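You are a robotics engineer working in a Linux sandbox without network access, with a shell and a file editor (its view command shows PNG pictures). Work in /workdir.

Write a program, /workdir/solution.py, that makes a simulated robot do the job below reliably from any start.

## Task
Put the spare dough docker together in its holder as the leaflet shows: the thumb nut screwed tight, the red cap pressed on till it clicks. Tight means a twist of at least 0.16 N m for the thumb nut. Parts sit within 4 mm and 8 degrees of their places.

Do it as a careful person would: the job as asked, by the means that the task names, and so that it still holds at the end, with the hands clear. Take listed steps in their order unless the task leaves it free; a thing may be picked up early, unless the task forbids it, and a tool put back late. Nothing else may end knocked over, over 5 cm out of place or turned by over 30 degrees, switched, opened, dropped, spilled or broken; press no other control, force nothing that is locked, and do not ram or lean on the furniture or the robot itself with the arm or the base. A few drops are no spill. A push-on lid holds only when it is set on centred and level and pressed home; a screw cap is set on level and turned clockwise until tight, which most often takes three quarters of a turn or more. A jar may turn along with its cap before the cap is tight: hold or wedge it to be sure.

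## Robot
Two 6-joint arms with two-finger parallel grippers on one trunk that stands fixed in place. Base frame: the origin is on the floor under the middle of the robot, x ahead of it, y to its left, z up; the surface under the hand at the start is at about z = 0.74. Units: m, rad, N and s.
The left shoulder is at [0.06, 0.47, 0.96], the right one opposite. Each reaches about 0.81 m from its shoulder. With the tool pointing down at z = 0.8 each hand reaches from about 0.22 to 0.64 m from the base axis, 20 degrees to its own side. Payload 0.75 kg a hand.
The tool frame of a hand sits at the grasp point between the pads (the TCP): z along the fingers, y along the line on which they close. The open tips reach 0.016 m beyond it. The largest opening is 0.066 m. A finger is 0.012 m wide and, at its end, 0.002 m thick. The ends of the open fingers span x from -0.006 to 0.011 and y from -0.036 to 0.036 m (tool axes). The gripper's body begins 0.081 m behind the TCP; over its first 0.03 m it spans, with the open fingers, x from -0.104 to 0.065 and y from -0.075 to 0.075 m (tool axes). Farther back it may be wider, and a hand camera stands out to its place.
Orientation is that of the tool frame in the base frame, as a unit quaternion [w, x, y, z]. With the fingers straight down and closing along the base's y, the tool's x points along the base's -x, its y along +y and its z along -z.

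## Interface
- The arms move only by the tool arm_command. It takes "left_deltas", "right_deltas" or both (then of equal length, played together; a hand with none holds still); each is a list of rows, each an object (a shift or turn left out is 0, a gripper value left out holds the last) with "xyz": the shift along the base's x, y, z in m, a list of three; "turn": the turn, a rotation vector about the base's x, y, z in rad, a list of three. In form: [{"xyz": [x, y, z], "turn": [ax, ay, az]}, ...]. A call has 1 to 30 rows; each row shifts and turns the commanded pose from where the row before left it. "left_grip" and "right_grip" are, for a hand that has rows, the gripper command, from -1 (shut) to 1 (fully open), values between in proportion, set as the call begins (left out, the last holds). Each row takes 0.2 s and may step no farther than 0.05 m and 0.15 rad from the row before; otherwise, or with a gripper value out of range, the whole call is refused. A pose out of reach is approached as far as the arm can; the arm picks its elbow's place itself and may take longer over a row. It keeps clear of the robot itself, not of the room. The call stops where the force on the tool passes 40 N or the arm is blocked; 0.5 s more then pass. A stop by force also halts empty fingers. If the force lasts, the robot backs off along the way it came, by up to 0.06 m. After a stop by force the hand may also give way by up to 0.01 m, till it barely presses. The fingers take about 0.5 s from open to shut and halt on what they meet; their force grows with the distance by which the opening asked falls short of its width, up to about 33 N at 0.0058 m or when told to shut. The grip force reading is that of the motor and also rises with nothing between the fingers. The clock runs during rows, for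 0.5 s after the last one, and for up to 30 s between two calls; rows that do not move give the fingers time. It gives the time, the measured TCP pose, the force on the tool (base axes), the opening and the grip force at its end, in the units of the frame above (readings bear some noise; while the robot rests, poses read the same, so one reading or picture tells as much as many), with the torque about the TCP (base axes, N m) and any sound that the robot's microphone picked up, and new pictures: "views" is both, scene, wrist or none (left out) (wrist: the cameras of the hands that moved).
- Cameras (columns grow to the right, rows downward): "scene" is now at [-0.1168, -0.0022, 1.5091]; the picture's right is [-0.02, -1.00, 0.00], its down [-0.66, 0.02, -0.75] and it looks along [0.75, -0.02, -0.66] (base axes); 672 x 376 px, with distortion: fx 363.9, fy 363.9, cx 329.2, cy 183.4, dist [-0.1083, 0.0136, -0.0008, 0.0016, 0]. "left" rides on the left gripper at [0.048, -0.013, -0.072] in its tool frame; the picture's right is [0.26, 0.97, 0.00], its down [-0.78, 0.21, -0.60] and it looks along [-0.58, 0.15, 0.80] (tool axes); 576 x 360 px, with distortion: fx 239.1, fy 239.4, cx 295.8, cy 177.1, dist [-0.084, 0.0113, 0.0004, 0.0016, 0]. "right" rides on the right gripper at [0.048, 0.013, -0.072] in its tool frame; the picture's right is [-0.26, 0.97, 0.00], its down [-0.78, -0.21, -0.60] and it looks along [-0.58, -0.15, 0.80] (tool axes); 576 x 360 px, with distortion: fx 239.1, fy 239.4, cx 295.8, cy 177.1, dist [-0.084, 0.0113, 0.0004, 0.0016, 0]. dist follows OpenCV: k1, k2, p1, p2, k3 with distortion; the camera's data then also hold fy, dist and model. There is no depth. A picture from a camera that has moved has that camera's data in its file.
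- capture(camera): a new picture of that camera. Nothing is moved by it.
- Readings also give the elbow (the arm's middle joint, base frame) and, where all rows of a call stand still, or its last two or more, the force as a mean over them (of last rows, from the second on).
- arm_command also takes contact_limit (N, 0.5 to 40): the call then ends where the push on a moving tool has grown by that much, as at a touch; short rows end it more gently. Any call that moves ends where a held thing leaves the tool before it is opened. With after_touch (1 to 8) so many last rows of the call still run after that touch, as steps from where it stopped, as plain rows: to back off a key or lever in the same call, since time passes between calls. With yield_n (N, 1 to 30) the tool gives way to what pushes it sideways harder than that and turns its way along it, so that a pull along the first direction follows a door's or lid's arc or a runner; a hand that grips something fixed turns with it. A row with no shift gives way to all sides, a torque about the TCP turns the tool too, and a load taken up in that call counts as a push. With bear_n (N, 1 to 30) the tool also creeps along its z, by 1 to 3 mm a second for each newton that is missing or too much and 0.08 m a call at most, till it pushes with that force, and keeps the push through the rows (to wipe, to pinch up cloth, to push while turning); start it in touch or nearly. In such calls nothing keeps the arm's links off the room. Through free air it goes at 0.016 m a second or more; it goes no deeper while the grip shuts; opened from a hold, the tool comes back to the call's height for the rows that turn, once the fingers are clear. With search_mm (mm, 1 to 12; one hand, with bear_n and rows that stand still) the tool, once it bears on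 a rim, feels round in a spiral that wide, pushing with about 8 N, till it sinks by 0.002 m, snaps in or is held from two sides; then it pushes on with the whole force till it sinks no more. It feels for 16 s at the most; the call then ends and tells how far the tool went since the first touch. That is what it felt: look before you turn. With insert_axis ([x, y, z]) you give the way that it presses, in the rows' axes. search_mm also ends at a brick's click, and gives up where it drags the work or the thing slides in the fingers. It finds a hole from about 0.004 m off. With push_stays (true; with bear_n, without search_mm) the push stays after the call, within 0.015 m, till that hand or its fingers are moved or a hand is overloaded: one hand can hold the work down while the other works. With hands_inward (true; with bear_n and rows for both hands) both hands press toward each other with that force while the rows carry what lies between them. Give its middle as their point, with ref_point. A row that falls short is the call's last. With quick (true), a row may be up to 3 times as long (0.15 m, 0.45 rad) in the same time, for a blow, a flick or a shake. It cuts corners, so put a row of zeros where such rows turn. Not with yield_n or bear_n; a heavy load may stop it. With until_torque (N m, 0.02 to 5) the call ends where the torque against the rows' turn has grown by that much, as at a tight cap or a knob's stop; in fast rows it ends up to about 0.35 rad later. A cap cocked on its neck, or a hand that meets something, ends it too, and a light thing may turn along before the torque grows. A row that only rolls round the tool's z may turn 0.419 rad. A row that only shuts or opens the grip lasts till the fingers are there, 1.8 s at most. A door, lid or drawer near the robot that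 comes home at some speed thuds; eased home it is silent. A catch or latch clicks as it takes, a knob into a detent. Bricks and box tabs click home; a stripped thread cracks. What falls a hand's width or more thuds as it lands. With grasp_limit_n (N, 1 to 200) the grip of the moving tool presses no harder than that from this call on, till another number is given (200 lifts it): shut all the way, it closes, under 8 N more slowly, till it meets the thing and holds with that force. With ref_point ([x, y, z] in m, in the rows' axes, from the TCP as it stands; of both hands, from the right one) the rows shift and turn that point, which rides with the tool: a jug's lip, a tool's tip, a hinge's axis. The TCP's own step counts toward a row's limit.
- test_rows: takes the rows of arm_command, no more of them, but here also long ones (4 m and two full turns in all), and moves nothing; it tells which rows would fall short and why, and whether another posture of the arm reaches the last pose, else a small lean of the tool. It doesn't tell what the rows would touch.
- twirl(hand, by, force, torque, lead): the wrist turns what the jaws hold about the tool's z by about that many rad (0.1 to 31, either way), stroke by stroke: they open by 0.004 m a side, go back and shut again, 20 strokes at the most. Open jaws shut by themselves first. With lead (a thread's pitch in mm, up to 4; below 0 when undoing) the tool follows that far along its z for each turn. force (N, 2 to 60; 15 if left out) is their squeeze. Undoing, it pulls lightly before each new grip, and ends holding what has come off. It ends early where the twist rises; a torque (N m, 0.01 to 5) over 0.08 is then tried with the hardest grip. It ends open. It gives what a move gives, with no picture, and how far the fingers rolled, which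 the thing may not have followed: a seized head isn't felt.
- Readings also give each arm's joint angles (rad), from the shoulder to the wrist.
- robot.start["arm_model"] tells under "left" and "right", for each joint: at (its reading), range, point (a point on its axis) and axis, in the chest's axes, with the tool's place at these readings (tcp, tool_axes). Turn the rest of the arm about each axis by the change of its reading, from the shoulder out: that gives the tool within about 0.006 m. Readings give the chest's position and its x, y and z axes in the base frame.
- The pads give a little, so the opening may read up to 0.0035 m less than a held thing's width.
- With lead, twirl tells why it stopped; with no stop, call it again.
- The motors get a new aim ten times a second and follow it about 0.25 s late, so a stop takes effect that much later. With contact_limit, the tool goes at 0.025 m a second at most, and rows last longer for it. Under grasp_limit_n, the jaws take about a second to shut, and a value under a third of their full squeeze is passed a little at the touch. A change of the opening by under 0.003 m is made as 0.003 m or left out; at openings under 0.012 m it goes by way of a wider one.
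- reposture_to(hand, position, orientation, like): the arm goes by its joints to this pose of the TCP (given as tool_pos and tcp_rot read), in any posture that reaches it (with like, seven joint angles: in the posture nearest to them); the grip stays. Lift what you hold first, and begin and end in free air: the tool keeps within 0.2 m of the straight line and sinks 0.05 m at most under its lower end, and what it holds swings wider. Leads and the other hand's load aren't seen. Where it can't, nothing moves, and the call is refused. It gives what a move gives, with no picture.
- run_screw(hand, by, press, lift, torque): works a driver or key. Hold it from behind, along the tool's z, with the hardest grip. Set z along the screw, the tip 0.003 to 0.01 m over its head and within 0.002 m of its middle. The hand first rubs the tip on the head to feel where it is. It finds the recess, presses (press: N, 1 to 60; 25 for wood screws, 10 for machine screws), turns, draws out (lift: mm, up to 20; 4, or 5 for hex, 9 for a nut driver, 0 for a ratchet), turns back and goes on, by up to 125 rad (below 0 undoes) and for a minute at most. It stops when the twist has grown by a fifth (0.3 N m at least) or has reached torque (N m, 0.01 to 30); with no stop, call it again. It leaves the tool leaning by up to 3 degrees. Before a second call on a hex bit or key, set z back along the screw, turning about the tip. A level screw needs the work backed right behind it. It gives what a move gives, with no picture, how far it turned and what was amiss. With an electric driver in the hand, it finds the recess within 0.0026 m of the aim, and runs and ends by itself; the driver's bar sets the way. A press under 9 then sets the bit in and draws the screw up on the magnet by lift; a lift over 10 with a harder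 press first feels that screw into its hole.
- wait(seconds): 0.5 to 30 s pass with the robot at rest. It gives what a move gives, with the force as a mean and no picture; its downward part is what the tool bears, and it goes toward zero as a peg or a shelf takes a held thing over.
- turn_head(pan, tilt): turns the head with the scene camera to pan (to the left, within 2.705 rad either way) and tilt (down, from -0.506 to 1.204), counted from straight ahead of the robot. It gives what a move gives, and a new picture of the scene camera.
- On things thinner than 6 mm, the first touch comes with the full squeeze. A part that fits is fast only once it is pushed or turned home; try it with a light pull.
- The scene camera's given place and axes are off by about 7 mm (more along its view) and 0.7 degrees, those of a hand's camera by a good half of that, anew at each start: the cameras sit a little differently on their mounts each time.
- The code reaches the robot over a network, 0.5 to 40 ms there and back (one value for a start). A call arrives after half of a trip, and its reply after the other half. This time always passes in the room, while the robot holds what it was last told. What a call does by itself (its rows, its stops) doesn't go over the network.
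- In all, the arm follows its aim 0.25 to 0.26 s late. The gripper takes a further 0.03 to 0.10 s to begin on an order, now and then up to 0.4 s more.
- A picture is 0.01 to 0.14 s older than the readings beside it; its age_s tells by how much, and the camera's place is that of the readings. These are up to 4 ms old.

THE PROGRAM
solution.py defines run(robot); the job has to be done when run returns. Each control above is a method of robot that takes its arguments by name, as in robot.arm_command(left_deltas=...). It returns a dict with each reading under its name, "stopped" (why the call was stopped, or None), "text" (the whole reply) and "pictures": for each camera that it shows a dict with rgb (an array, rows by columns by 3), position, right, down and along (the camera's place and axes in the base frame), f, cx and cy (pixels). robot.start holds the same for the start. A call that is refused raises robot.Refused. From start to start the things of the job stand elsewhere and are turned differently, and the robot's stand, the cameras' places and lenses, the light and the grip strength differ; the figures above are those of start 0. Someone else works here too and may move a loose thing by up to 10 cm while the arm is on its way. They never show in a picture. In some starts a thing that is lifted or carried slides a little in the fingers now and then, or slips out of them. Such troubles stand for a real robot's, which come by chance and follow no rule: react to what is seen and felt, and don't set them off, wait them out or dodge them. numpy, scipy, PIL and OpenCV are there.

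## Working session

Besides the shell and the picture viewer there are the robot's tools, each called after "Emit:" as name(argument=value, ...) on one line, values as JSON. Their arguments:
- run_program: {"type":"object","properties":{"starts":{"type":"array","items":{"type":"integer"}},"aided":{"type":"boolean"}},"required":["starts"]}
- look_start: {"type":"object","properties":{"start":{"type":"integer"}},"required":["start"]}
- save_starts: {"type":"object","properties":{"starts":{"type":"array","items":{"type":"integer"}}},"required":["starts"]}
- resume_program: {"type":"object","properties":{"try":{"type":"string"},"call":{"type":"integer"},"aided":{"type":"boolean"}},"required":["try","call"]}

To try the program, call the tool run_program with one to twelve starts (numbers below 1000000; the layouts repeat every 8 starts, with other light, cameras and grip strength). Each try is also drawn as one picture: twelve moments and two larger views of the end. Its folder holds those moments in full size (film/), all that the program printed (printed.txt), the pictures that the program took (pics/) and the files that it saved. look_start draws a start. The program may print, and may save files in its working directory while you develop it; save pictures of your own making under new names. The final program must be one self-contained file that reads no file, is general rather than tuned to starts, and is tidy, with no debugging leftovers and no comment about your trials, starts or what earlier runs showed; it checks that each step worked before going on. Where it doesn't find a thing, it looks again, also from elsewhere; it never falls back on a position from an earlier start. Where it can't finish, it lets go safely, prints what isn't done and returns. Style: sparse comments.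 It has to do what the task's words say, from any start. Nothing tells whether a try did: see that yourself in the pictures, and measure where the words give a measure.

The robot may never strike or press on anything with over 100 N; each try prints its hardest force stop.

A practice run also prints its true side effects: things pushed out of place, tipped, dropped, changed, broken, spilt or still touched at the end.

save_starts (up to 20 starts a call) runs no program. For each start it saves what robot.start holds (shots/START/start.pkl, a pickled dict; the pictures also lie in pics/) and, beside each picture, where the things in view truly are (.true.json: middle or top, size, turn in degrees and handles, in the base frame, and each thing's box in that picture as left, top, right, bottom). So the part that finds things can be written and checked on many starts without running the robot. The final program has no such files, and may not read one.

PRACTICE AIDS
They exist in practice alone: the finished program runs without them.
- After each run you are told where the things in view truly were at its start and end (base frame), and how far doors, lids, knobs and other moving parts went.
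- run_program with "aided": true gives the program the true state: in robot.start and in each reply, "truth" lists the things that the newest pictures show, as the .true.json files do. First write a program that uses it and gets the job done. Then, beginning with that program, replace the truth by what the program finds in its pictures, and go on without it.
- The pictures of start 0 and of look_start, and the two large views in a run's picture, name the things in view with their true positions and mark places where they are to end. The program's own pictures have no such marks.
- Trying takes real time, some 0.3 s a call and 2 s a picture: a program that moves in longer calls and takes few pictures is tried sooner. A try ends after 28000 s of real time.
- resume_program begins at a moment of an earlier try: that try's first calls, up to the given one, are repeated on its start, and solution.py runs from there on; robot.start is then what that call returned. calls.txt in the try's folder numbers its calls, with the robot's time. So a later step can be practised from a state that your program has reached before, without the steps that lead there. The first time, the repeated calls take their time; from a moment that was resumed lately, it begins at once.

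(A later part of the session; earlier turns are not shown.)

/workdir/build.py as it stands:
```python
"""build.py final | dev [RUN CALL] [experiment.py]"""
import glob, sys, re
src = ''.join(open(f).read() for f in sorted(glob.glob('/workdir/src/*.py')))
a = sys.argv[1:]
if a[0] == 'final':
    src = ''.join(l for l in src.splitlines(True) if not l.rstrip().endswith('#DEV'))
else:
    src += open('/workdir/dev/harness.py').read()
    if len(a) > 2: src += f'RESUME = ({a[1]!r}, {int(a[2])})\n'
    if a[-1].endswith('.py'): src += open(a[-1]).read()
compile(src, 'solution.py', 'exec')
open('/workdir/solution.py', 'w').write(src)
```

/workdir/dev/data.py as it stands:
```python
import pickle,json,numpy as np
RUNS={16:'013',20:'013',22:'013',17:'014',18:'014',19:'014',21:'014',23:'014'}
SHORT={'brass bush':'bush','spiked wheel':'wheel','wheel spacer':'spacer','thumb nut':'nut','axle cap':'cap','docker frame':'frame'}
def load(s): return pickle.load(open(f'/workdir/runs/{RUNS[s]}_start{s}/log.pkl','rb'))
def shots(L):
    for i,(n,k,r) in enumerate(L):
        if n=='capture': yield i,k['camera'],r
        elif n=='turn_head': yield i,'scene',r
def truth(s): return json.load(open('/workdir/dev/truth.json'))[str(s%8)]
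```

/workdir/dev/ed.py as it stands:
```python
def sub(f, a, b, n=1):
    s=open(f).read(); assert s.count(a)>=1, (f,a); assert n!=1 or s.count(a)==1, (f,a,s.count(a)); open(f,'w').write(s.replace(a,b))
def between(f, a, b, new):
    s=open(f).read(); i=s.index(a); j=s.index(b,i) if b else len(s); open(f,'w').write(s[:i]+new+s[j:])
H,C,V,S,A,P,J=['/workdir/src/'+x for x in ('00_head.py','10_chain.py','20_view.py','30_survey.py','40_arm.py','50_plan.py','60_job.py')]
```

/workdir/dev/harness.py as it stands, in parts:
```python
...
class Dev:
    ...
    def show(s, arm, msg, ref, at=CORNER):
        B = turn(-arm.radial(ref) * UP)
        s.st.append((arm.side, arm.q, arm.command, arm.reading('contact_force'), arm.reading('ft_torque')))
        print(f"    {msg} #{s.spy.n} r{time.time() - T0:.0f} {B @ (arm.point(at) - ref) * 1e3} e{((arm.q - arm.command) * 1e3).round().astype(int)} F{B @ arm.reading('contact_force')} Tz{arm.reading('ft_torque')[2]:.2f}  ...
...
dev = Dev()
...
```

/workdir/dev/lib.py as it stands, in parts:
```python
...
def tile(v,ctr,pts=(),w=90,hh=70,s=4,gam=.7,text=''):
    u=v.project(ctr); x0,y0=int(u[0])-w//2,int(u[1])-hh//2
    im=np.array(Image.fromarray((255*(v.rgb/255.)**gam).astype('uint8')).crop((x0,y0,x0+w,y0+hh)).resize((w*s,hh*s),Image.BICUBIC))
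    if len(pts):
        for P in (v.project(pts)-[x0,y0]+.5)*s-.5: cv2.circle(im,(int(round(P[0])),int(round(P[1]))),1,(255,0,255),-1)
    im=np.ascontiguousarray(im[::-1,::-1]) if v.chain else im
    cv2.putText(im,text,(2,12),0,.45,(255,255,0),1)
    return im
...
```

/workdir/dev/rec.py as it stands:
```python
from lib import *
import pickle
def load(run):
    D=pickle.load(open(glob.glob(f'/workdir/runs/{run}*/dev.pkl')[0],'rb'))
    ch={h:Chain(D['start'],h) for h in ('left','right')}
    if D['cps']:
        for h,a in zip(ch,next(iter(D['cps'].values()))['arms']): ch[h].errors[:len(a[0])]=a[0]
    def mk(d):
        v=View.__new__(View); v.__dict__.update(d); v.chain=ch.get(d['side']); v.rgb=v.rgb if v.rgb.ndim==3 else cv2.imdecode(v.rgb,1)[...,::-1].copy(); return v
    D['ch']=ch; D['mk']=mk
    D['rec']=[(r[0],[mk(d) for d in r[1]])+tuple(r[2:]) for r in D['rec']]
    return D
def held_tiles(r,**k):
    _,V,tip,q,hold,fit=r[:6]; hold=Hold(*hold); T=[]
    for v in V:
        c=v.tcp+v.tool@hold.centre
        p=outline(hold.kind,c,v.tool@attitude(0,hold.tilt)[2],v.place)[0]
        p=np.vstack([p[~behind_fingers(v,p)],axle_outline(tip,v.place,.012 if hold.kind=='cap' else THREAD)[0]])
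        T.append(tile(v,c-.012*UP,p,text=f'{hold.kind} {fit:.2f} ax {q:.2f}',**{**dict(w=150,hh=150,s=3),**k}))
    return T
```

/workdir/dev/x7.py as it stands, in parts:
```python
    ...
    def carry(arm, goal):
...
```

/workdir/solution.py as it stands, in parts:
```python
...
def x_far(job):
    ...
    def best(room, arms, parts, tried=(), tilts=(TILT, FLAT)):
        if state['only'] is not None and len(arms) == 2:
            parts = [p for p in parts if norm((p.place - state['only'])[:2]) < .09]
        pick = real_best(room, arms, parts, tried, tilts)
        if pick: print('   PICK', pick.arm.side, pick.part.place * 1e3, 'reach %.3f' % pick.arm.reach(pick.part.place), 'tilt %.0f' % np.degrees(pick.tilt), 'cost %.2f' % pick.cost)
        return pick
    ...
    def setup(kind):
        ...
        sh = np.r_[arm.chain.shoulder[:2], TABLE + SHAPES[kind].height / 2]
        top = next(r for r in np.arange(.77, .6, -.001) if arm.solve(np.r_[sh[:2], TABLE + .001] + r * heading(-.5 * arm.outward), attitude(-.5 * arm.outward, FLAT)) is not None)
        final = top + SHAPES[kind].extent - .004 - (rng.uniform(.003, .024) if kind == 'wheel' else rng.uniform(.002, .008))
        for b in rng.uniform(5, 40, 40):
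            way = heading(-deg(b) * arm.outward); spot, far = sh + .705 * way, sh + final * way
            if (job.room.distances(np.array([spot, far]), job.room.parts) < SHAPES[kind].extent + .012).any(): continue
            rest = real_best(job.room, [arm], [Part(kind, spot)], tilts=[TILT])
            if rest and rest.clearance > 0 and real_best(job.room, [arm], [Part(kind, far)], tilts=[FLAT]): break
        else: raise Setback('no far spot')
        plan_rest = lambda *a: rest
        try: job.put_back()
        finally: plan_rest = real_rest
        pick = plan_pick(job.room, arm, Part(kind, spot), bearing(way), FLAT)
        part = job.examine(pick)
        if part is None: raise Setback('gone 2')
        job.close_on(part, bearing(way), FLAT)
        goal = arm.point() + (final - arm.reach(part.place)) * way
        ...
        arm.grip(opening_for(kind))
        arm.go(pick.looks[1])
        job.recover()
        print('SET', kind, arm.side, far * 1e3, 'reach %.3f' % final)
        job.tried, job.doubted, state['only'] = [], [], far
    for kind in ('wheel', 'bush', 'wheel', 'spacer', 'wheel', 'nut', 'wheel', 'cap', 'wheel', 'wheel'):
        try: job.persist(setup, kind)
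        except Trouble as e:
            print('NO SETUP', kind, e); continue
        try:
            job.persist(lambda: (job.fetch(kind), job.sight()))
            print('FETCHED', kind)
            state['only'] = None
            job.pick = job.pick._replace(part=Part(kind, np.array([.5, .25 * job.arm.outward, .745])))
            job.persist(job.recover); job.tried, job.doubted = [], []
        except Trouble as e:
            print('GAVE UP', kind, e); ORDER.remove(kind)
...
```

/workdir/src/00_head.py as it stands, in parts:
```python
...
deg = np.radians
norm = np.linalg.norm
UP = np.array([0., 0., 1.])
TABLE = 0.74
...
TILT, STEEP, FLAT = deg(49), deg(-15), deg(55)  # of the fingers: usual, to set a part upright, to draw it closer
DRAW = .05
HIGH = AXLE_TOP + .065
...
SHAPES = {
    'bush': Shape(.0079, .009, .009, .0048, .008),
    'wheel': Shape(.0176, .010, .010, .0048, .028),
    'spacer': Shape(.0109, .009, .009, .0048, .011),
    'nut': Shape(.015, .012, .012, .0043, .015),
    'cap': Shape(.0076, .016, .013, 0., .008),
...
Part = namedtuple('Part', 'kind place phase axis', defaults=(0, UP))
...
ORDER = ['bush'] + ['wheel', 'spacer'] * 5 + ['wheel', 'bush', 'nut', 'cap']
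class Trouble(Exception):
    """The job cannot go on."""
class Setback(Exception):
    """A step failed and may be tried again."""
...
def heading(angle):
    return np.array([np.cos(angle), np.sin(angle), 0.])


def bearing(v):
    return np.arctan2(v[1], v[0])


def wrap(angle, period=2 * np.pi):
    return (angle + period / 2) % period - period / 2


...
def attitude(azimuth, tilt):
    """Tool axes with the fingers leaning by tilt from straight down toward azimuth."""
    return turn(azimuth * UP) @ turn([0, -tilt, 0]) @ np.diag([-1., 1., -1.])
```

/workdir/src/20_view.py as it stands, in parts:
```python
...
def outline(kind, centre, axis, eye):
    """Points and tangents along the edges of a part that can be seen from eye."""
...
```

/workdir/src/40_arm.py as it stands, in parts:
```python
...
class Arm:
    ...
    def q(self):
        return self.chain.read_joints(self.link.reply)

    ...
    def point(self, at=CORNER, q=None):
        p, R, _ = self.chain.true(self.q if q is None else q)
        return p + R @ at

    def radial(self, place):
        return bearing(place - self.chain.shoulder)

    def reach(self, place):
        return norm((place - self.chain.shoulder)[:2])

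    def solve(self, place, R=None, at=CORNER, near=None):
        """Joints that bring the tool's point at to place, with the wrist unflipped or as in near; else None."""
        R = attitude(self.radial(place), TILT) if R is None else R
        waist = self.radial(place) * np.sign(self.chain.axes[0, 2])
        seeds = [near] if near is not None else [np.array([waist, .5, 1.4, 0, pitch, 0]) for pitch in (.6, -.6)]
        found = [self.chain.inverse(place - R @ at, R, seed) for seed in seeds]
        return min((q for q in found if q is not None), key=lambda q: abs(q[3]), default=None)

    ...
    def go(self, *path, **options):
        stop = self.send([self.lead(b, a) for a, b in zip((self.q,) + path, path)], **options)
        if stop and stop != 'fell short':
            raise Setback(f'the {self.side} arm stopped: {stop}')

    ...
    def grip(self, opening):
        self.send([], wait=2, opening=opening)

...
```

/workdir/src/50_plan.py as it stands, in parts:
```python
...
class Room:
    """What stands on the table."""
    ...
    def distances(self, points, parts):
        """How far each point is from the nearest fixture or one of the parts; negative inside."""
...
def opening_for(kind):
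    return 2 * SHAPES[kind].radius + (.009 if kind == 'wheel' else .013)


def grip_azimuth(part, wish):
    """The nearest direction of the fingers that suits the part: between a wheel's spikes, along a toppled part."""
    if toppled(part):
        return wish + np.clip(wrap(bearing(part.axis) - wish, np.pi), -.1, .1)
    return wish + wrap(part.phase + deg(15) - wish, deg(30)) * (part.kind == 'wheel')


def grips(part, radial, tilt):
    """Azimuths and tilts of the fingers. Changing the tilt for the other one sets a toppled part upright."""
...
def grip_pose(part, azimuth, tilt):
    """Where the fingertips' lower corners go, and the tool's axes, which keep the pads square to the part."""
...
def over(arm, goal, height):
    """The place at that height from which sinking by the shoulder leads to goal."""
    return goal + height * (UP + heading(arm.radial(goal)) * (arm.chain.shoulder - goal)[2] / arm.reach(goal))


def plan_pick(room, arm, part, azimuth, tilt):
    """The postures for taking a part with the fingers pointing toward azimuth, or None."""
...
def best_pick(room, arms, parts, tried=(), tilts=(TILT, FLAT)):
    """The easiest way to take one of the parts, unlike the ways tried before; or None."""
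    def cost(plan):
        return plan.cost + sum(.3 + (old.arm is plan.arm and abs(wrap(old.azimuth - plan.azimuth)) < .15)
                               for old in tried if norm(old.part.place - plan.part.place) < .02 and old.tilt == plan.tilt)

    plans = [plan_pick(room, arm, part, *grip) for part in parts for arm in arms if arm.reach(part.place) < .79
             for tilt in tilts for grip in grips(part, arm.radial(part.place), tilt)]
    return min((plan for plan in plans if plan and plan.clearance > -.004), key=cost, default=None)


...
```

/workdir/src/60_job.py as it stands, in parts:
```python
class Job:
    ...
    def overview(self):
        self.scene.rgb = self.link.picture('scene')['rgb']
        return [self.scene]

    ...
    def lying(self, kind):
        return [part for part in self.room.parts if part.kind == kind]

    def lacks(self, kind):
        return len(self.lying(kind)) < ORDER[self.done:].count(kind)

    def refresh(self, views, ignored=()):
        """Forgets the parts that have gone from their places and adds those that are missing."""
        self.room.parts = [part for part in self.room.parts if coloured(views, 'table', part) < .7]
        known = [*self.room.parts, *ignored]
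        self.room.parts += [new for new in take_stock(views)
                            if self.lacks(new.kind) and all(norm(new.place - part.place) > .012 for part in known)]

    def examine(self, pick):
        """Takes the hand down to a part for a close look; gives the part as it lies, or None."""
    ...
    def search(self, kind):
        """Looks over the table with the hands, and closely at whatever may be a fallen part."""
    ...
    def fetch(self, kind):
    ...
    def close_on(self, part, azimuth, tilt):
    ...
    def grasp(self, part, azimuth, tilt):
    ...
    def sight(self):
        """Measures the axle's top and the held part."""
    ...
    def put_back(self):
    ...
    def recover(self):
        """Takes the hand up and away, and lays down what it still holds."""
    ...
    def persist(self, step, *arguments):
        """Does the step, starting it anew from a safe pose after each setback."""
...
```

```bash
cd /workdir && python3 - <<'E'
exec(open('dev/ed.py').read())
between(P,"    def cost(plan):","    plans = [plan_pick(room, arm, part, *grip) for part","""    def cost(plan):
        like = [old for old in tried if norm(old.part.place - plan.part.place) < .02 and old.tilt == plan.tilt]
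        return plan.cost + sum(.3 + (old.arm is plan.arm and abs(wrap(old.azimuth - plan.azimuth)) < .15) for old in like)

""")
sub(P,"""        return plan.cost + sum(.3 + (old.arm is plan.arm and abs(wrap(old.azimuth - plan.azimuth)) < .15) for old in like)
""","""        same = [old for old in like if old.arm is plan.arm and abs(wrap(old.azimuth - plan.azimuth)) < .15]
        return plan.cost + .3 * len(like) + len(same)
""")
E
awk 'length>120 && !/#DEV/{print FILENAME": "FNR": "length}' src/*.py
cat > dev/x10.py <<'E'
def x_far(job):
    global best_pick, plan_rest
    job.persist(job.survey)
    rng = np.random.default_rng(int(abs(job.tip[0]) * 1e7))
    real_best, real_rest, state = best_pick, plan_rest, {'only': None, 'n': 0}
    def best(room, arms, parts, tried=(), tilts=(TILT, FLAT)):
        if state['only'] is not None and len(arms) == 2:
            parts = [p for p in parts if norm((p.place - state['only'])[:2]) < .075]
            state['n'] += 1
            if state['n'] > 6: raise Trouble('enough')
        pick = real_best(room, arms, parts, tried, tilts)
        if pick: print('   PICK', pick.arm.side, pick.part.place * 1e3, 'reach %.3f' % pick.arm.reach(pick.part.place), 'tilt %.0f' % np.degrees(pick.tilt), 'cost %.2f' % pick.cost)
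        return pick
    best_pick = best
    def setup(kind):
        global plan_rest
        state['only'] = None
        job.refresh(job.overview(), job.doubted)
        if job.lacks(kind): job.search(kind)
        for _ in range(60):
            arm = job.arms[rng.integers(2)]
            sh = np.r_[arm.chain.shoulder[:2], TABLE + SHAPES[kind].height / 2]
            top = next(r for r in np.arange(.77, .6, -.002) if arm.solve(np.r_[sh[:2], TABLE + .001] + r * heading(-.5 * arm.outward), attitude(-.5 * arm.outward, FLAT)) is not None)
            final = top + (.0255 - rng.uniform(.003, .024) if kind == 'wheel' else .4 * SHAPES[kind].radius - rng.uniform(.002, .007))
            way = heading(-deg(rng.uniform(10, 40)) * arm.outward); spot, far = sh + .705 * way, sh + final * way
            if (job.room.distances(np.array([spot, far]), job.room.parts) < SHAPES[kind].extent + .012).any(): continue
            rest = real_best(job.room, [arm], [Part(kind, spot)], tilts=[TILT])
            if rest and rest.clearance > 0 and real_best(job.room, [arm], [Part(kind, far)], tilts=[FLAT]) and (pick := real_best(job.room, [arm], job.lying(kind), tilts=[TILT])): break
        else: raise Trouble('no far spot')
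        job.pick = pick
        part = job.examine(pick)
        if part is None: raise Setback('gone')
        job.grasp(part, grip_azimuth(part, pick.azimuth), pick.tilt)
        arm.go(pick.looks[1]); arm.carry(pick.high)
        plan_rest = lambda *a: rest
        try: job.put_back()
        finally: plan_rest = real_rest
        pick = plan_pick(job.room, arm, Part(kind, spot), bearing(way), FLAT)
        part = job.examine(pick)
        if part is None: raise Setback('gone 2')
        job.close_on(part, grip_azimuth(part, bearing(way)), FLAT)
        goal = arm.point() + (final - arm.reach(part.place)) * way
        for back in np.arange(0, .02, .002):
            if (q := arm.solve(np.r_[(goal - back * way)[:2], TABLE + .002], arm.axes, near=arm.q)) is not None:
                arm.go(q, step=.008); break
        dev.show(arm, 'pushed', far)
        arm.grip(opening_for(kind))
        arm.go(pick.looks[1])
        job.recover()
        print('SET', kind, arm.side, far * 1e3, 'reach %.3f' % (final - back))
        job.tried, job.doubted = [], []; state.update(only=far - .025 * way, n=0)
    for kind in ('wheel', 'spacer', 'wheel', 'nut', 'wheel', 'cap', 'wheel', 'bush', 'wheel', 'spacer', 'wheel'):
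        try: job.persist(setup, kind)
        except Trouble as e:
            print('NO SETUP', kind, e); continue
        try:
            job.persist(lambda: (job.fetch(kind), job.sight()))
            print('FETCHED', kind)
            state['only'] = None
            job.pick = job.pick._replace(part=Part(kind, np.array([.5, .25 * job.arm.outward, .745])))
            job.persist(job.recover); job.tried, job.doubted = [], []
        except Trouble as e:
            print('GAVE UP', kind, e); ORDER.remove(kind); state['only'] = None; job.persist(job.recover)
EXPERIMENT = x_far
LIMIT = 3000
E
python3 build.py dev dev/x10.py
```

```text
(no output)
```

Emit:
run_program(starts=[82,83,84,85])

```text
start 82: the program ran to its end; ended at 1243 s after 900 calls; force stops 0; side effects: none; picture: runs/033_start82/film.png
truly, at the start (base frame, m): brass bush middle [0.467, 0.029, 0.744], turned -51.0 degrees; spiked wheel middle [0.449, 0.152, 0.745], turned -50.0 degrees; wheel spacer middle [0.54, -0.201, 0.744], turned -104.0 degrees; spiked wheel middle [0.467, 0.251, 0.745], turned -53.0 degrees; wheel spacer middle [0.423, -0.099, 0.744], turned -69.0 degrees; spiked wheel middle [0.405, 0.363, 0.745], turned -57.0 degrees; wheel spacer middle [0.529, -0.296, 0.744], turned -84.0 degrees; spiked wheel middle [0.68, 0.198, 0.745], turned -61.0 degrees; wheel spacer middle [0.515, -0.05, 0.744], turned -96.0 degrees; spiked wheel middle [0.586, 0.199, 0.745], turned -59.0 degrees; wheel spacer middle [0.444, -0.047, 0.744], turned -45.0 degrees; spiked wheel middle [0.613, 0.326, 0.745], turned -20.0 degrees; brass bush middle [0.653, -0.098, 0.744], turned -82.0 degrees; thumb nut middle [0.362, -0.185, 0.746], turned -107.0 degrees;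 axle cap middle [0.644, -0.313, 0.748], turned -66.0 degrees; docker frame middle [0.626, 0.03, 0.838], turned -90.0 degrees
truly, at the end (base frame, m): brass bush middle [0.583, -0.299, 0.744], turned -55.0 degrees; spiked wheel middle [0.784, -0.275, 0.745], turned -96.0 degrees; wheel spacer middle [0.54, -0.201, 0.744], turned -104.0 degrees; spiked wheel middle [0.467, 0.251, 0.745], turned -53.0 degrees; wheel spacer middle [0.423, -0.099, 0.744], turned -69.0 degrees; spiked wheel middle [0.405, 0.363, 0.745], turned -57.0 degrees; wheel spacer middle [0.529, -0.296, 0.744], turned -84.0 degrees; spiked wheel middle [0.68, 0.198, 0.745], turned -61.0 degrees; wheel spacer middle [0.494, -0.253, 0.744], turned -141.0 degrees; spiked wheel middle [0.586, 0.199, 0.745], turned -59.0 degrees; wheel spacer middle [0.497, -0.174, 0.744], turned -67.0 degrees; spiked wheel middle [0.613, 0.326, 0.745], turned -20.0 degrees; brass bush middle [0.338, -0.171, 0.744], turned -75.0 degrees; thumb nut middle [0.416, -0.171, 0.746], turned -111.0 degrees; axle cap middle [0.577, -0.172, 0.748], turned -71.0 degrees
                                                                                                                                                                                                                                                                                                                                                                                                                                                                                                                                                                                                                                                                                                                                                                                                                                                                                                                                                                                                                                                                                                                                                                                                                                                                                                                 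                                                                                                                                                                                                                                                                                                                                                                                                                                                                                                                                                                                                                                                                                                                                                                                                                                                                                                                                                                                                                                                                                                                                                                                                                                            
DONE calls 900 clock 1242.6 real 1132

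start 83: the program ran to its end; ended at 1951 s after 1407 calls; force stops 0; side effects: none; picture: runs/033_start83/film.png
truly, at the start (base frame, m): brass bush middle [0.527, -0.029, 0.744], turned -101.0 degrees; spiked wheel middle [0.419, 0.128, 0.745], turned -104.0 degrees; wheel spacer middle [0.583, -0.196, 0.744], turned -107.0 degrees; spiked wheel middle [0.446, 0.261, 0.745], turned -94.0 degrees; wheel spacer middle [0.49, -0.118, 0.744], turned -109.0 degrees; spiked wheel middle [0.361, 0.281, 0.745], turned -43.0 degrees; wheel spacer middle [0.397, -0.189, 0.744], turned -67.0 degrees; spiked wheel middle [0.512, 0.139, 0.745], turned -77.0 degrees; wheel spacer middle [0.485, -0.056, 0.744], turned -61.0 degrees; spiked wheel middle [0.638, 0.197, 0.745], turned -74.0 degrees; wheel spacer middle [0.426, -0.057, 0.744], turned -42.0 degrees; spiked wheel middle [0.589, 0.382, 0.745], turned -47.0 degrees; brass bush middle [0.663, -0.17, 0.744], turned -100.0 degrees; thumb nut middle [0.525, -0.24, 0.746], turned -93.0 degrees; axle cap middle [0.557, -0.147, 0.748], turned -86.0 degrees; docker frame middle [0.626, 0.03, 0.838], turned -90.0 degrees
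truly, at the end (base frame, m): brass bush middle [0.527, -0.029, 0.744], turned -101.0 degrees; spiked wheel middle [0.761, -0.202, 0.745], turned -154.0 degrees; wheel spacer middle [0.583, -0.196, 0.744], turned -107.0 degrees; spiked wheel middle [0.446, 0.261, 0.745], turned -94.0 degrees; wheel spacer middle [0.419, -0.257, 0.744], turned -118.0 degrees; spiked wheel middle [0.361, 0.281, 0.745], turned -43.0 degrees; wheel spacer middle [0.397, -0.189, 0.744], turned -67.0 degrees; spiked wheel middle [0.512, 0.139, 0.745], turned -77.0 degrees; wheel spacer middle [0.485, -0.056, 0.744], turned -61.0 degrees; spiked wheel middle [0.638, 0.197, 0.745], turned -74.0 degrees; wheel spacer middle [0.501, -0.175, 0.744], turned -71.0 degrees; spiked wheel middle [0.589, 0.382, 0.745], turned -47.0 degrees; brass bush middle [0.58, -0.256, 0.744], turned -75.0 degrees; thumb nut middle [0.498, -0.257, 0.746], turned -95.0 degrees; axle cap middle [0.343, -0.171, 0.748], turned -39.0 degrees
                                                                                                                                                                                                                                                                                                                                                                                                                                                                                                                                                                                                                                                                                                                                                                                                                                                                                                                                                                                                                                                                                                                                                                                                                                                                                                                                                                                                                                             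                                                                                                                                                                                                                                                                                                                                                                                                                                                                                                                                                                                                                                                                                                                                                                                                                                                                                                                                                                                                                                                                                                               
DONE calls 1407 clock 1951.0 real 1674

start 84: the program ran to its end; ended at 2444 s after 1824 calls; force stops 0; side effects: none; picture: runs/033_start84/film.png
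truly, at the start (base frame, m): brass bush middle [0.607, -0.146, 0.744], turned -80.0 degrees; spiked wheel middle [0.428, 0.047, 0.745], turned -95.0 degrees; wheel spacer middle [0.468, -0.086, 0.744], turned -97.0 degrees; spiked wheel middle [0.426, 0.132, 0.745], turned -56.0 degrees; wheel spacer middle [0.467, -0.274, 0.744], turned -92.0 degrees; spiked wheel middle [0.473, 0.275, 0.745], turned -71.0 degrees; wheel spacer middle [0.395, -0.199, 0.744], turned -107.0 degrees; spiked wheel middle [0.671, 0.095, 0.745], turned -68.0 degrees; wheel spacer middle [0.517, -0.198, 0.744], turned -61.0 degrees; spiked wheel middle [0.527, 0.11, 0.745], turned -42.0 degrees; wheel spacer middle [0.666, -0.158, 0.744], turned -79.0 degrees; spiked wheel middle [0.607, 0.237, 0.745], turned -35.0 degrees; brass bush middle [0.578, -0.223, 0.744], turned -97.0 degrees; thumb nut middle [0.577, -0.325, 0.746], turned -80.0 degrees; axle cap middle [0.687, -0.236, 0.748], turned -102.0 degrees; docker frame middle [0.626, -0.07, 0.838], turned -90.0 degrees
truly, at the end (base frame, m): brass bush middle [0.607, -0.146, 0.744], turned -80.0 degrees; spiked wheel middle [0.733, -0.242, 0.745], turned 178.0 degrees; wheel spacer middle [0.822, -0.316, 0.744], turned -143.0 degrees; spiked wheel middle [0.589, -0.247, 0.745], turned -118.0 degrees; wheel spacer middle [0.467, -0.274, 0.744], turned -92.0 degrees; spiked wheel middle [0.473, 0.275, 0.745], turned -71.0 degrees; wheel spacer middle [0.395, -0.199, 0.744], turned -107.0 degrees; spiked wheel middle [0.426, 0.17, 0.745], turned -90.0 degrees; wheel spacer middle [0.517, -0.198, 0.744], turned -61.0 degrees; spiked wheel middle [0.655, 0.016, 0.745], turned -60.0 degrees; wheel spacer middle [0.666, -0.158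, 0.744], turned -79.0 degrees; spiked wheel middle [0.607, 0.237, 0.745], turned -35.0 degrees; thumb nut middle [0.353, -0.166, 0.746], turned -49.0 degrees; axle cap middle [0.431, -0.166, 0.748], turned -146.0 degrees; docker frame middle [0.626, -0.07, 0.838], turned -90.0 degrees
                                                                                                                                                                                                                                                                                                                                                                                                                                                                                                                                                                                                                                                                                                                                                                                                                                                                                                                                                                                                                                                                                                                                                                                                                                                                                                                                                                                                                                                                                                                                                                                                                                                                                                                                                                                                                                                                                                                                                                                                                                                                                                                                                                                                 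                                                                                                                                                                                                                                                                                                                                                           
DONE calls 1824 clock 2444.2 real 2114

start 85: the program ran to its end; ended at 1499 s after 1065 calls; force stops 0; side effects: none; picture: runs/033_start85/film.png
truly, at the start (base frame, m): brass bush middle [0.615, -0.198, 0.744], turned -68.0 degrees; spiked wheel middle [0.4, -0.062, 0.745], turned -100.0 degrees; wheel spacer middle [0.527, -0.138, 0.744], turned -114.0 degrees; spiked wheel middle [0.451, 0.125, 0.745], turned -83.0 degrees; wheel spacer middle [0.478, -0.183, 0.744], turned -114.0 degrees; spiked wheel middle [0.393, 0.227, 0.745], turned -60.0 degrees; wheel spacer middle [0.513, -0.339, 0.744], turned -69.0 degrees; spiked wheel middle [0.518, 0.027, 0.745], turned -62.0 degrees; wheel spacer middle [0.637, -0.269, 0.744], turned -67.0 degrees; spiked wheel middle [0.545, 0.157, 0.745], turned -21.0 degrees; wheel spacer middle [0.563, -0.237, 0.744], turned -75.0 degrees; spiked wheel middle [0.543, 0.265, 0.745], turned -18.0 degrees; brass bush middle [0.695, -0.258, 0.744], turned -91.0 degrees; thumb nut middle [0.599, -0.441, 0.746], turned -100.0 degrees; axle cap middle [0.656, -0.377, 0.748], turned -70.0 degrees; docker frame middle [0.626, -0.07, 0.838], turned -90.0 degrees
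truly, at the end (base frame, m): brass bush middle [0.763, -0.275, 0.744], turned -76.0 degrees; spiked wheel middle [0.417, -0.174, 0.745], turned -90.0 degrees; wheel spacer middle [0.527, -0.138, 0.744], turned -114.0 degrees; spiked wheel middle [0.451, 0.125, 0.745], turned -83.0 degrees; wheel spacer middle [0.496, -0.174, 0.744], turned -86.0 degrees; spiked wheel middle [0.393, 0.227, 0.745], turned -60.0 degrees; wheel spacer middle [0.513, -0.339, 0.744], turned -69.0 degrees; spiked wheel middle [0.518, 0.027, 0.745], turned -62.0 degrees; wheel spacer middle [0.637, -0.269, 0.744], turned -67.0 degrees; spiked wheel middle [0.545, 0.157, 0.745], turned -21.0 degrees; wheel spacer middle [0.576, -0.254, 0.744], turned -68.0 degrees; spiked wheel middle [0.543, 0.265, 0.745], turned -18.0 degrees; brass bush middle [0.417, -0.253, 0.744], turned -63.0 degrees; thumb nut middle [0.495, -0.252, 0.746], turned -79.0 degrees; axle cap middle [0.576, -0.175, 0.748], turned -66.0 degrees; dough docker leaflet middle [0.784, 0.249, 0.873], turned -101.0 degrees
                                                                                                                                                                                                                                                                                                                                                                                                                                                                                                                                                                                                                                                                                                                                                                                                                                                                                                                                                                                                                                                                                                                                                                                                                                                                                                                                                                     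                                                                                                                                                                                                                                                                                                                                                                                                                                                                                                                                                                                                                                                                                                                                                                                                                                                                                                                                                                                                                                                                                                                                                                                       
DONE calls 1065 clock 1499.5 real 1293
```

```bash
cd /workdir; for d in runs/033_*; do echo "#### $d"; grep -E "^SET |FETCHED|GAVE|NO SETUP|SETBACK|drawn #" $d/printed.txt | sed -E 's/ r[0-9]+ .* w/ w/; s/stopped in row.*left the tool.*/SLIP/; s/SETBACK the //' | cut -c1-90 | awk '{k=$0; gsub(/[-0-9. ]+/,"",k); if(k!=p) printf "%s%s", ($0 ~ /^(SET|NO SET)/ ? "\n" : " | "), $0; p=k}'; echo; done
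```

```text
#### runs/033_start82

SET wheel right [ 787.6 -268.6  745. ] reach 0.755 | wheel was not found within reach | GAVE UP wheel enough
SET spacer right [ 713.2 -109.1  744.5] reach 0.746 |     drawn #443 w20.1 | spacer had to be drawn closer | FETCHED spacer
NO SETUP wheel no far spot
SET nut right [ 758.8 -207.3  746. ] reach 0.747 |     drawn #543 w28.1 | nut had to be drawn closer | FETCHED nut
NO SETUP wheel no far spot
SET cap right [ 749.1 -192.7  748. ] reach 0.743 |     drawn #641 w14.8 | cap had to be drawn closer | FETCHED cap
NO SETUP wheel no far spot | right arm stopped: SLIP
SET bush right [ 734.3 -162.5  744.5] reach 0.741 |     drawn #760 w14.4 | bush had to be drawn closer | FETCHED bush
NO SETUP wheel no far spot
SET spacer right [677.7 -54.2 744.5] reach 0.745 |     drawn #859 w20.1 | spacer had to be drawn closer | FETCHED spacer
NO SETUP wheel no far spot
#### runs/033_start83

SET wheel right [ 782.  -223.7  745. ] reach 0.763 |     drawn #111 w14.8 | wheel had to be drawn closer | FETCHED wheel
SET spacer right [ 769.9 -255.5  744.5] reach 0.742 |     drawn #208 w20.3 | spacer had to be drawn closer | FETCHED spacer
SET wheel right [ 790.3 -282.5  745. ] reach 0.754 |     drawn #306 w14.8 | wheel had to be drawn closer | FETCHED wheel
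SET nut right [ 741.6 -174.2  746. ] reach 0.743 | nut has to be taken another way |     drawn #411 w28.1 | nut had to be drawn closer | FETCHED nut
SET wheel right [ 803.6 -303.1  745. ] reach 0.762 | wheel was not found within reach |     drawn #555 w14.8 | wheel had to be drawn closer | FETCHED wheel
SET cap right [ 768.2 -252.3  748. ] reach 0.741 |     drawn #649 w14.4 | cap had to be drawn closer | FETCHED cap
SET wheel right [706.8 -82.1 745. ] reach 0.754 |     drawn #750 w14.8 | wheel had to be drawn closer | FETCHED wheel
SET bush right [ 762.7 -242.8  744.5] reach 0.739 |     drawn #843 w14.8 | bush had to be drawn closer | FETCHED bush
SET wheel right [ 809.3 -334.   745. ] reach 0.762 |     drawn #941 w14.8 | wheel had to be drawn closer | FETCHED wheel
SET spacer right [ 732.6 -160.9  744.5] reach 0.740 |     drawn #1037 w20.7 | spacer had to be drawn closer | FETCHED spacer
SET wheel right [ 760.3 -192.2  745. ] reach 0.753 | wheel was not found within reach | GAVE UP wheel enough
#### runs/033_start84

SET wheel right [ 795.3 -302.5  745. ] reach 0.754 | wheel is not where it was |     drawn #169 w28.1 | wheel had to be drawn closer | FETCHED wheel
SET spacer right [ 785.6 -334.3  744.5] reach 0.738 |     drawn #266 w20.1 | spacer had to be drawn closer | FETCHED spacer
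SET wheel right [ 801.7 -337.7  745. ] reach 0.753 | wheel is not where it was |     drawn #477 w39.5 | wheel had to be drawn closer | FETCHED wheel
SET nut right [ 747.2 -197.5  746. ] reach 0.739 |     drawn #615 w28.1 | nut had to be drawn closer | FETCHED nut
SET wheel right [ 773.8 -229.2  745. ] reach 0.753 | wheel is not where it was |     drawn #998 w14.8 | wheel had to be drawn closer | GAVE UP wheel enough
SET cap right [ 733.  -164.5  748. ] reach 0.739 |     drawn #1110 w14.4 | cap had to be drawn closer | FETCHED cap
NO SETUP wheel no far spot
SET bush right [ 785.4 -338.4  744.5] reach 0.737 |     drawn #1208 w14.4 | bush had to be drawn closer | FETCHED bush
SET wheel right [ 800.  -324.8  745. ] reach 0.754 | wheel was not found within reach |     drawn #1353 w28.1 | wheel had to be drawn closer | wheel was not found within reach | FETCHED wheel
SET spacer right [ 788.  -326.2  744.5] reach 0.742 |     drawn #1502 w0.0 | spacer had to be drawn closer | spacer was not found within reach | GAVE UP spacer enough
SET wheel left [648.4  15.  745. ] reach 0.744 | FETCHED wheel
#### runs/033_start85

SET wheel right [ 783.5 -293.8  745. ] reach 0.745 |     drawn #112 w15.2 | wheel had to be drawn closer | FETCHED wheel
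SET spacer right [ 769.9 -268.   744.5] reach 0.738 |     drawn #211 w20.5 | spacer had to be drawn closer | FETCHED spacer
SET wheel right [ 787.6 -282.5  745. ] reach 0.751 |     drawn #304 w15.2 | wheel had to be drawn closer | FETCHED wheel
SET nut right [ 724.5 -138.   746. ] reach 0.743 |     drawn #400 w28.3 | nut had to be drawn closer | nut was not found within reach | FETCHED nut
SET wheel right [ 791.8 -279.1  745. ] reach 0.756 |     drawn #501 w0.0 | wheel had to be drawn closer |     drawn #567 w15.2 | wheel had to be drawn closer | FETCHED wheel
SET cap right [ 778.3 -288.2  748. ] reach 0.741 |     drawn #662 w14.7 | cap had to be drawn closer | FETCHED cap
SET wheel right [ 784.  -309.6  745. ] reach 0.742 |     drawn #758 w15.2 | wheel had to be drawn closer | FETCHED wheel
SET bush right [ 768.2 -266.7  744.5] reach 0.737 | FETCHED bush
SET wheel right [ 745.6 -167.3  745. ] reach 0.749 |     drawn #931 w15.2 | wheel had to be drawn closer | FETCHED wheel
SET spacer right [ 722.7 -145.4  744.5] reach 0.738 |     drawn #1027 w20.5 | spacer had to be drawn closer | FETCHED spacer
NO SETUP wheel no far spot
```

```bash
cd /workdir && grep -A22 "SET wheel right \[ 787.6" runs/033_start82/printed.txt | cut -c1-160; echo; grep -A12 "SET wheel right \[ 760.3" runs/033_start83/printed.txt | cut -c1-160; echo; grep -A50 "SET wheel right \[ 773.8" runs/033_start84/printed.txt | cut -c1-160; echo;  grep -B7 -A3 "drawn #1502" runs/033_start84/printed.txt | cut -c1-160; echo; grep -B7 -A3 "drawn #501" runs/033_start85/printed.txt | cut -c1-160
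```

```text
SET wheel right [ 787.6 -268.6  745. ] reach 0.755
== 0 bush call 94 t 123 real 116
SETBACK the wheel was not found within reach
== 0 bush call 96 t 124 real 118
   stray wheel [ 766. -256.  751.] 0.53
   stray wheel [656. 198. 751.] 0.44
   stray wheel [592. 314. 751.] 0.43
   stray wheel [764. 326. 751.] 0.4
SETBACK the wheel was not found within reach
== 0 bush call 144 t 172 real 158
   stray wheel [ 766. -256.  751.] 0.46
   stray wheel [658. 190. 751.] 0.4
SETBACK the wheel was not found within reach
== 0 bush call 192 t 219 real 199
   stray wheel [ 768. -254.  751.] 0.49
   stray wheel [598. 308. 751.] 0.42
SETBACK the wheel was not found within reach
== 0 bush call 240 t 267 real 238
   stray wheel [ 766. -256.  751.] 0.51
   stray wheel [762. 370. 751.] 0.45
   stray wheel [658. 192. 751.] 0.4
SETBACK the wheel was not found within reach
== 0 bush call 288 t 314 real 277

SET wheel right [ 760.3 -192.2  745. ] reach 0.753
== 0 bush call 1117 t 1668 real 1435
SETBACK the wheel was not found within reach
== 0 bush call 1119 t 1669 real 1437
   stray wheel [720. 158. 751.] 0.45
   stray wheel [ 734. -184.  751.] 0.43
SETBACK the wheel was not found within reach
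== 0 bush call 1167 t 1716 real 1476
   stray wheel [720. 154. 751.] 0.45
   stray wheel [722. 186. 751.] 0.41
SETBACK the wheel was not found within reach
== 0 bush call 1215 t 1763 real 1516
   stray wheel [718. 154. 751.] 0.46

SET wheel right [ 773.8 -229.2  745. ] reach 0.753
== 0 bush call 693 t 986 real 856
   PICK right [ 776.1 -233.4  745. ] reach 0.754 tilt 55 cost 2.75
  lying #702 right [ 783.7 -233.   747.7] d[7.6 0.4 2.7] lean 0 q 0.41 yaw -5 clr 2 
SETBACK the wheel is not where it was
== 0 bush call 705 t 1005 real 874
   stray wheel [776. 322. 751.] 0.47
   stray wheel [776. 290. 751.] 0.47
   stray wheel [ 752. -224.  751.] 0.44
   stray wheel [778. 258. 751.] 0.41
   PICK right [ 777.  -233.8  745. ] reach 0.755 tilt 55 cost 2.68
  lying #760 right [ 780.2 -233.1  747.2] d[3.2 0.7 2.2] lean 0 q 0.38 yaw -5 clr 3 
SETBACK the wheel is not where it was
== 0 bush call 763 t 1072 real 929
   stray wheel [776. 318. 751.] 0.55
   stray wheel [776. 286. 751.] 0.51
   stray wheel [776. 254. 751.] 0.41
   PICK right [ 777.5 -233.8  745. ] reach 0.755 tilt 55 cost 2.60
  lying #818 right [ 779.5 -233.2  747.1] d[2.  0.6 2.1] lean 0 q 0.45 yaw -6 clr 4 
SETBACK the wheel is not where it was
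== 0 bush call 821 t 1139 real 984
   stray wheel [776. 328. 751.] 0.43
   stray wheel [776. 282. 751.] 0.43
   stray wheel [ 752. -222.  751.] 0.41
   PICK right [ 777.  -233.8  745. ] reach 0.755 tilt 55 cost 2.61
  lying #876 right [ 780.  -233.1  747.3] d[3.  0.7 2.3] lean 0 q 0.32 yaw -6 clr 4 
SETBACK the wheel is not where it was
== 0 bush call 879 t 1206 real 1042
   stray wheel [776. 302. 751.] 0.49
   stray wheel [778. 270. 751.] 0.45
   PICK right [ 776.7 -233.9  745. ] reach 0.755 tilt 55 cost 2.62
  lying #934 right [ 780.9 -233.4  747.4] d[4.2 0.4 2.4] lean 0 q 0.45 yaw -6 clr 4 
SETBACK the wheel is not where it was
== 0 bush call 937 t 1273 real 1096
   stray wheel [776. 316. 751.] 0.5
   stray wheel [776. 284. 751.] 0.46
   stray wheel [776. 252. 751.] 0.41
   stray wheel [ 750. -236.  751.] 0.4
   PICK right [ 777.4 -233.6  745. ] reach 0.755 tilt 55 cost 2.70
  lying #992 right [ 779.  -233.3  747.8] d[1.6 0.3 2.8] lean 0 q 0.51 yaw -5 clr 2 
    trimmed #993 r1154 [ 2.3 -0.   8.8] e[  2   9  11  27   4 -24] F[-3.9 -1.8  2.6] Tz0.08 w44.1
    sink #994 r1155 [-0.5 -0.7 -1.7] e[  0   8   4 -14   3  14] F[0.5 0.3 0.2] Tz0.02 w44.1
    shut #997 r1159 [-1.4 -1.3 -2. ] e[ -1  21   8  29   6 -30] F[ 0.2 -0.3  0.1] Tz0.07 w14.8
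    drawn #998 r1164 [-76.6   6.8  -4.9] e[ -4  40  -4  22   0 -20] F[ 4.6 -1.1  0.5] Tz-0.11 w14.8
SETBACK the wheel had to be drawn closer
== 0 bush call 1002 t 1355 real 1170
   stray wheel [776. 320. 751.] 0.48
   stray wheel [776. 288. 751.] 0.43
   stray wheel [ 704. -232.  751.] 0.4
GAVE UP wheel enough
== 0 bush call 1049 t 1399 real 1210

== 0 bush call 1487 t 2051 real 1800
   PICK right [ 790.3 -332.5  744.5] reach 0.743 tilt 55 cost 2.78
  lying #1496 right [ 786.4 -329.7  745.7] d[-3.8  2.8  1.2] lean 0 q 0.77 yaw -0 clr 4 
    trimmed #1497 r1808 [ 2.3 -0.3  7.9] e[ -3  11  13  10   0 -10] F[-8.  -0.2  2.2] Tz0.05 w35.3
    sink #1498 r1809 [-0.3 -0.9 -1.1] e[  0   6   5 -23   2  22] F[1.9 0.3 1.9] Tz0.01 w35.3
   ! 1501 arm_command ['stopped in row 3 (right hand): the held thing left the tool; the commanded pose is now the measured one'] [ 779.2 -332.   763.7]
    shut #1501 r1812 [-1.1  3.4 -1.6] e[ 0 24  5  0  2  0] F[-1.6  0.5  1. ] Tz0.00 w0.0
    drawn #1502 r1813 [-55.5   3.6  -4.8] e[ -3  42  -3 -24   6  22] F[ 5.9 -1.5 -3.4] Tz0.05 w0.0
SETBACK the spacer had to be drawn closer
== 0 bush call 1506 t 2075 real 1817
SETBACK the spacer was not found within reach

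SET wheel right [ 791.8 -279.1  745. ] reach 0.756
== 0 bush call 484 t 676 real 590
   PICK right [ 793.7 -281.4  745. ] reach 0.758 tilt 55 cost 2.82
  lying #493 right [ 790.2 -282.1  746.4] d[-3.5 -0.8  1.4] lean 0 q 0.78 yaw -2 clr 0 
    trimmed #495 r600 [ 3.   0.8 12.3] e[ 0 23  9 -9  5 13] F[ 3.2  0.4 -1.4] Tz-0.06 w44.2
    sink #496 r601 [-2.4  0.4 -0. ] e[  0  -4  23 -66  -8  67] F[-2.1  1.3  3.5] Tz-0.07 w44.2
    shut #499 r605 [-3.8 -9.8 -0.3] e[ -14   18   21 -101  -12  103] F[ 2.8  0.6 -0.7] Tz-0.03 w0.0
    drawn #501 r610 [-81.2  -5.2  -3.8] e[ 2 36  7  6  1 -2] F[ 5.2  0.1 -3.6] Tz-0.03 w0.0
SETBACK the wheel had to be drawn closer
== 0 bush call 505 t 713 real 615
   stray wheel [654.  86. 751.] 0.52
```

```bash
cd /workdir && cat > /tmp/t8.py <<'E'
from rec import *
for run,at in (('033_start82',(.784,-.275)),('033_start83',(.761,-.202))):
    D=load(run); c=next(iter(D['cps'].values()))
    class R: start=D['start']
    job=Job(R())
    for a,(e,cm,cp) in zip(job.arms,c['arms']): a.chain.errors[:]=e
    room=Room(c['room'][0],0,[],[]); room.blocks=c['room'][1]
    arm=job.arms[1]; n=0
    for r in D['rec']:
        if r[0]!='chosen': continue
        P=[Part(*p) for p in r[2] if p[0]=='wheel' and norm(p[1][:2]-at)<.015]
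        if not P or n>3: continue
        n+=1; p=P[0]; room.parts=[Part(*q) for q in r[2] if q[1] is not p.place]
        print(run,p.place*1e3,round(arm.reach(p.place),3),np.degrees(p.phase).round())
        for az,t in grips(p,arm.radial(p.place),FLAT):
            goal,Rr=grip_pose(p,az,t); down=arm.solve(goal,Rr)
            s=f'  yaw {np.degrees(wrap(az-arm.radial(p.place))):.0f} down {down is not None}'
            if down is not None:
                s+=str([x is not None for x in (arm.solve(over(arm, goal, .013), Rr, near=down), arm.solve(goal + .035 * UP - .024 * heading(az), Rr, near=down), arm.solve(np.r_[(goal - .02 * heading(az))[:2], HIGH]), arm.solve(goal - DRAW * heading(az), Rr, near=down))])+str(down.round(2).tolist())
                k=plan_pick(room,arm,p,az,t); s+=str(k and k.clearance)
                print(s)
D=load('033_start84'); T=[]
for r in D['rec']:
    if r[0]=='lying' and r[3]<.6 and r[2][0]=='wheel' and len(T)<8:
        p=Part(*r[2])
        for v in r[1]: T.append(tile(v,p.place,outline('wheel',p.place,p.axis,v.place)[0],text=f'{r[3]:.2f}',w=200,hh=150,s=2))
cv2.imwrite('/workdir/pics/far.png',np.vstack([np.hstack(T[:4]),np.hstack(T[4:8])])[...,::-1])
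E
PYTHONPATH=$PYTHONPATH:/workdir/dev python3 /tmp/t8.py; grep -n "def tile" -A14 dev/lib.py
```

```text
033_start82 [ 792.08 -269.67  745.  ] 0.759 -5.0
  yaw -5 down True[True, True, True, True][0.25, 1.18, 0.9, -0.62, 0.17, 0.73]-0.007069619069496562
033_start82 [ 790.37 -270.21  745.  ] 0.757 -7.0
  yaw -8 down True[True, True, True, True][0.27, 1.17, 0.91, -0.83, 0.21, 0.97]-0.0088372227487467
033_start82 [ 790.26 -269.7   745.  ] 0.757 -6.0
  yaw -7 down True[True, True, True, True][0.26, 1.17, 0.91, -0.78, 0.19, 0.91]-0.007544693509983163
033_start82 [ 790.6  -269.83  745.  ] 0.758 -6.0
  yaw -6 down True[True, True, True, True][0.26, 1.17, 0.91, -0.76, 0.19, 0.88]-0.0071904405547267795
033_start83 [ 760.46 -191.24  745.  ] 0.754 -2.0
  yaw -9 down True[True, True, True, True][0.4, 1.17, 0.92, -0.99, 0.22, 1.16]-0.009340556935426228
033_start83 [ 759.86 -190.96  745.  ] 0.754 -3.0
  yaw -10 down True[True, True, True, True][0.41, 1.17, 0.91, -1.03, 0.24, 1.21]-0.011548268945231352
033_start83 [ 760.68 -191.35  745.  ] 0.754 -3.0
  yaw -10 down True[True, True, True, True][0.41, 1.18, 0.91, -1.02, 0.25, 1.2]-0.011531419733863717
033_start83 [ 760.37 -191.06  745.  ] 0.754 -3.0
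  yaw -10 down True[True, True, True, True][0.41, 1.18, 0.91, -1.02, 0.24, 1.2]-0.011527809880948247
16:def tile(v,ctr,pts=(),w=90,hh=70,s=4,gam=.7,text=''):
17-    u=v.project(ctr); x0,y0=int(u[0])-w//2,int(u[1])-hh//2
18-    im=np.array(Image.fromarray((255*(v.rgb/255.)**gam).astype('uint8')).crop((x0,y0,x0+w,y0+hh)).resize((w*s,hh*s),Image.BICUBIC))
19-    if len(pts):
20-        for P in (v.project(pts)-[x0,y0]+.5)*s-.5: cv2.circle(im,(int(round(P[0])),int(round(P[1]))),1,(255,0,255),-1)
21-    im=np.ascontiguousarray(im[::-1,::-1]) if v.chain else im
22-    cv2.putText(im,text,(2,12),0,.45,(255,255,0),1)
23-    return im
24-def sheet(T,c=5,f='/tmp/m.png'):
25-    T=list(T)+[np.zeros_like(T[0])]*(-len(T)%c)
26-    Image.fromarray(np.vstack([np.hstack(T[i:i+c]) for i in range(0,len(T),c)])).save(f)
27-def calibrated(s):
28-    import pickle
29-    E,marks=pickle.load(open('/workdir/dev/cal.pkl','rb'))[s]
30-    ch,V=views_of(data.load(s))
```

View /workdir/pics/far.png

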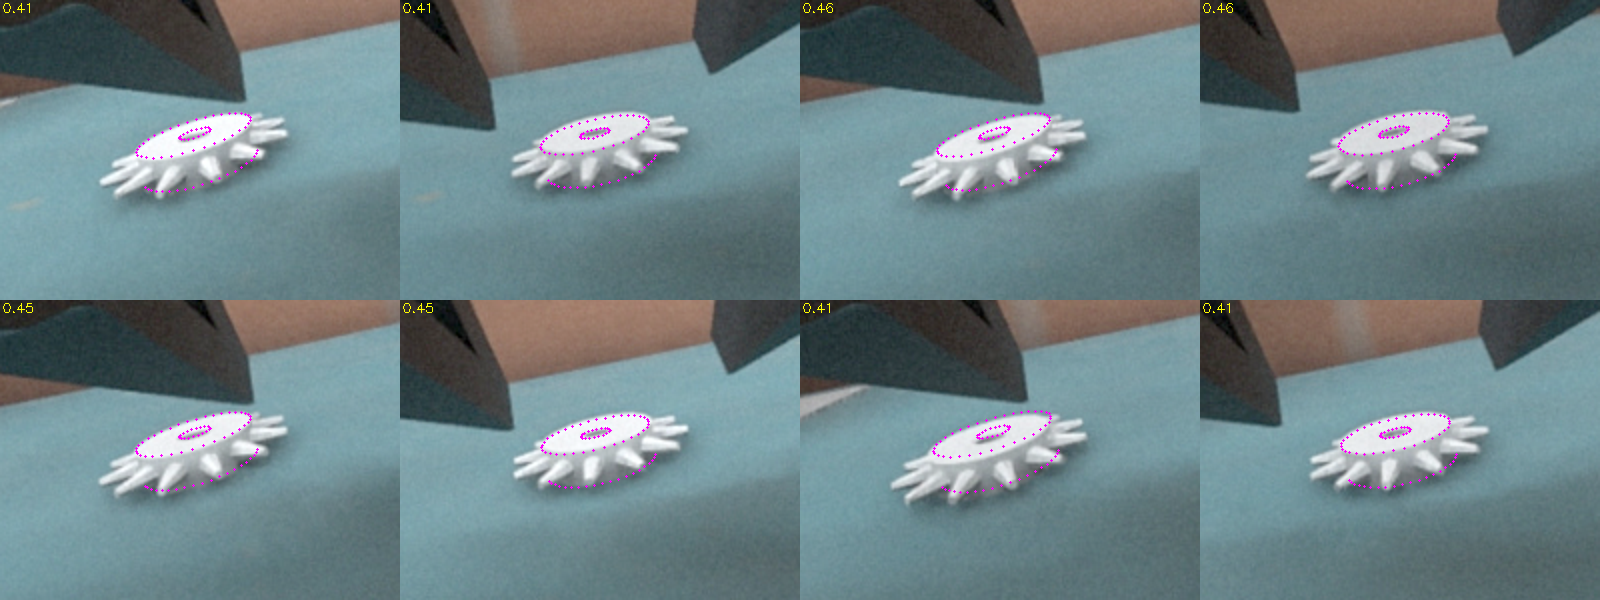

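```bash
cd /workdir && python3 - <<'E'
exec(open('dev/ed.py').read())
between(P,"    above = arm.solve(over(arm, goal, .013), R, near=down)","    if any(q is None","""    rise, back = (.045, .012) if tilt == FLAT else (.035, .01 + SHAPES[part.kind].extent / 2)
    above = arm.solve(over(arm, goal, .013), R, near=down)
    look = arm.solve(goal + rise * UP - back * heading(azimuth), R, near=down)
    high = arm.solve(np.r_[(goal - .02 * heading(azimuth))[:2], HIGH])
    drawn = arm.solve(goal - DRAW * heading(azimuth), R, near=down) if tilt == FLAT else down
""")
E
python3 build.py dev dev/x10.py
```

```text
(no output)
```

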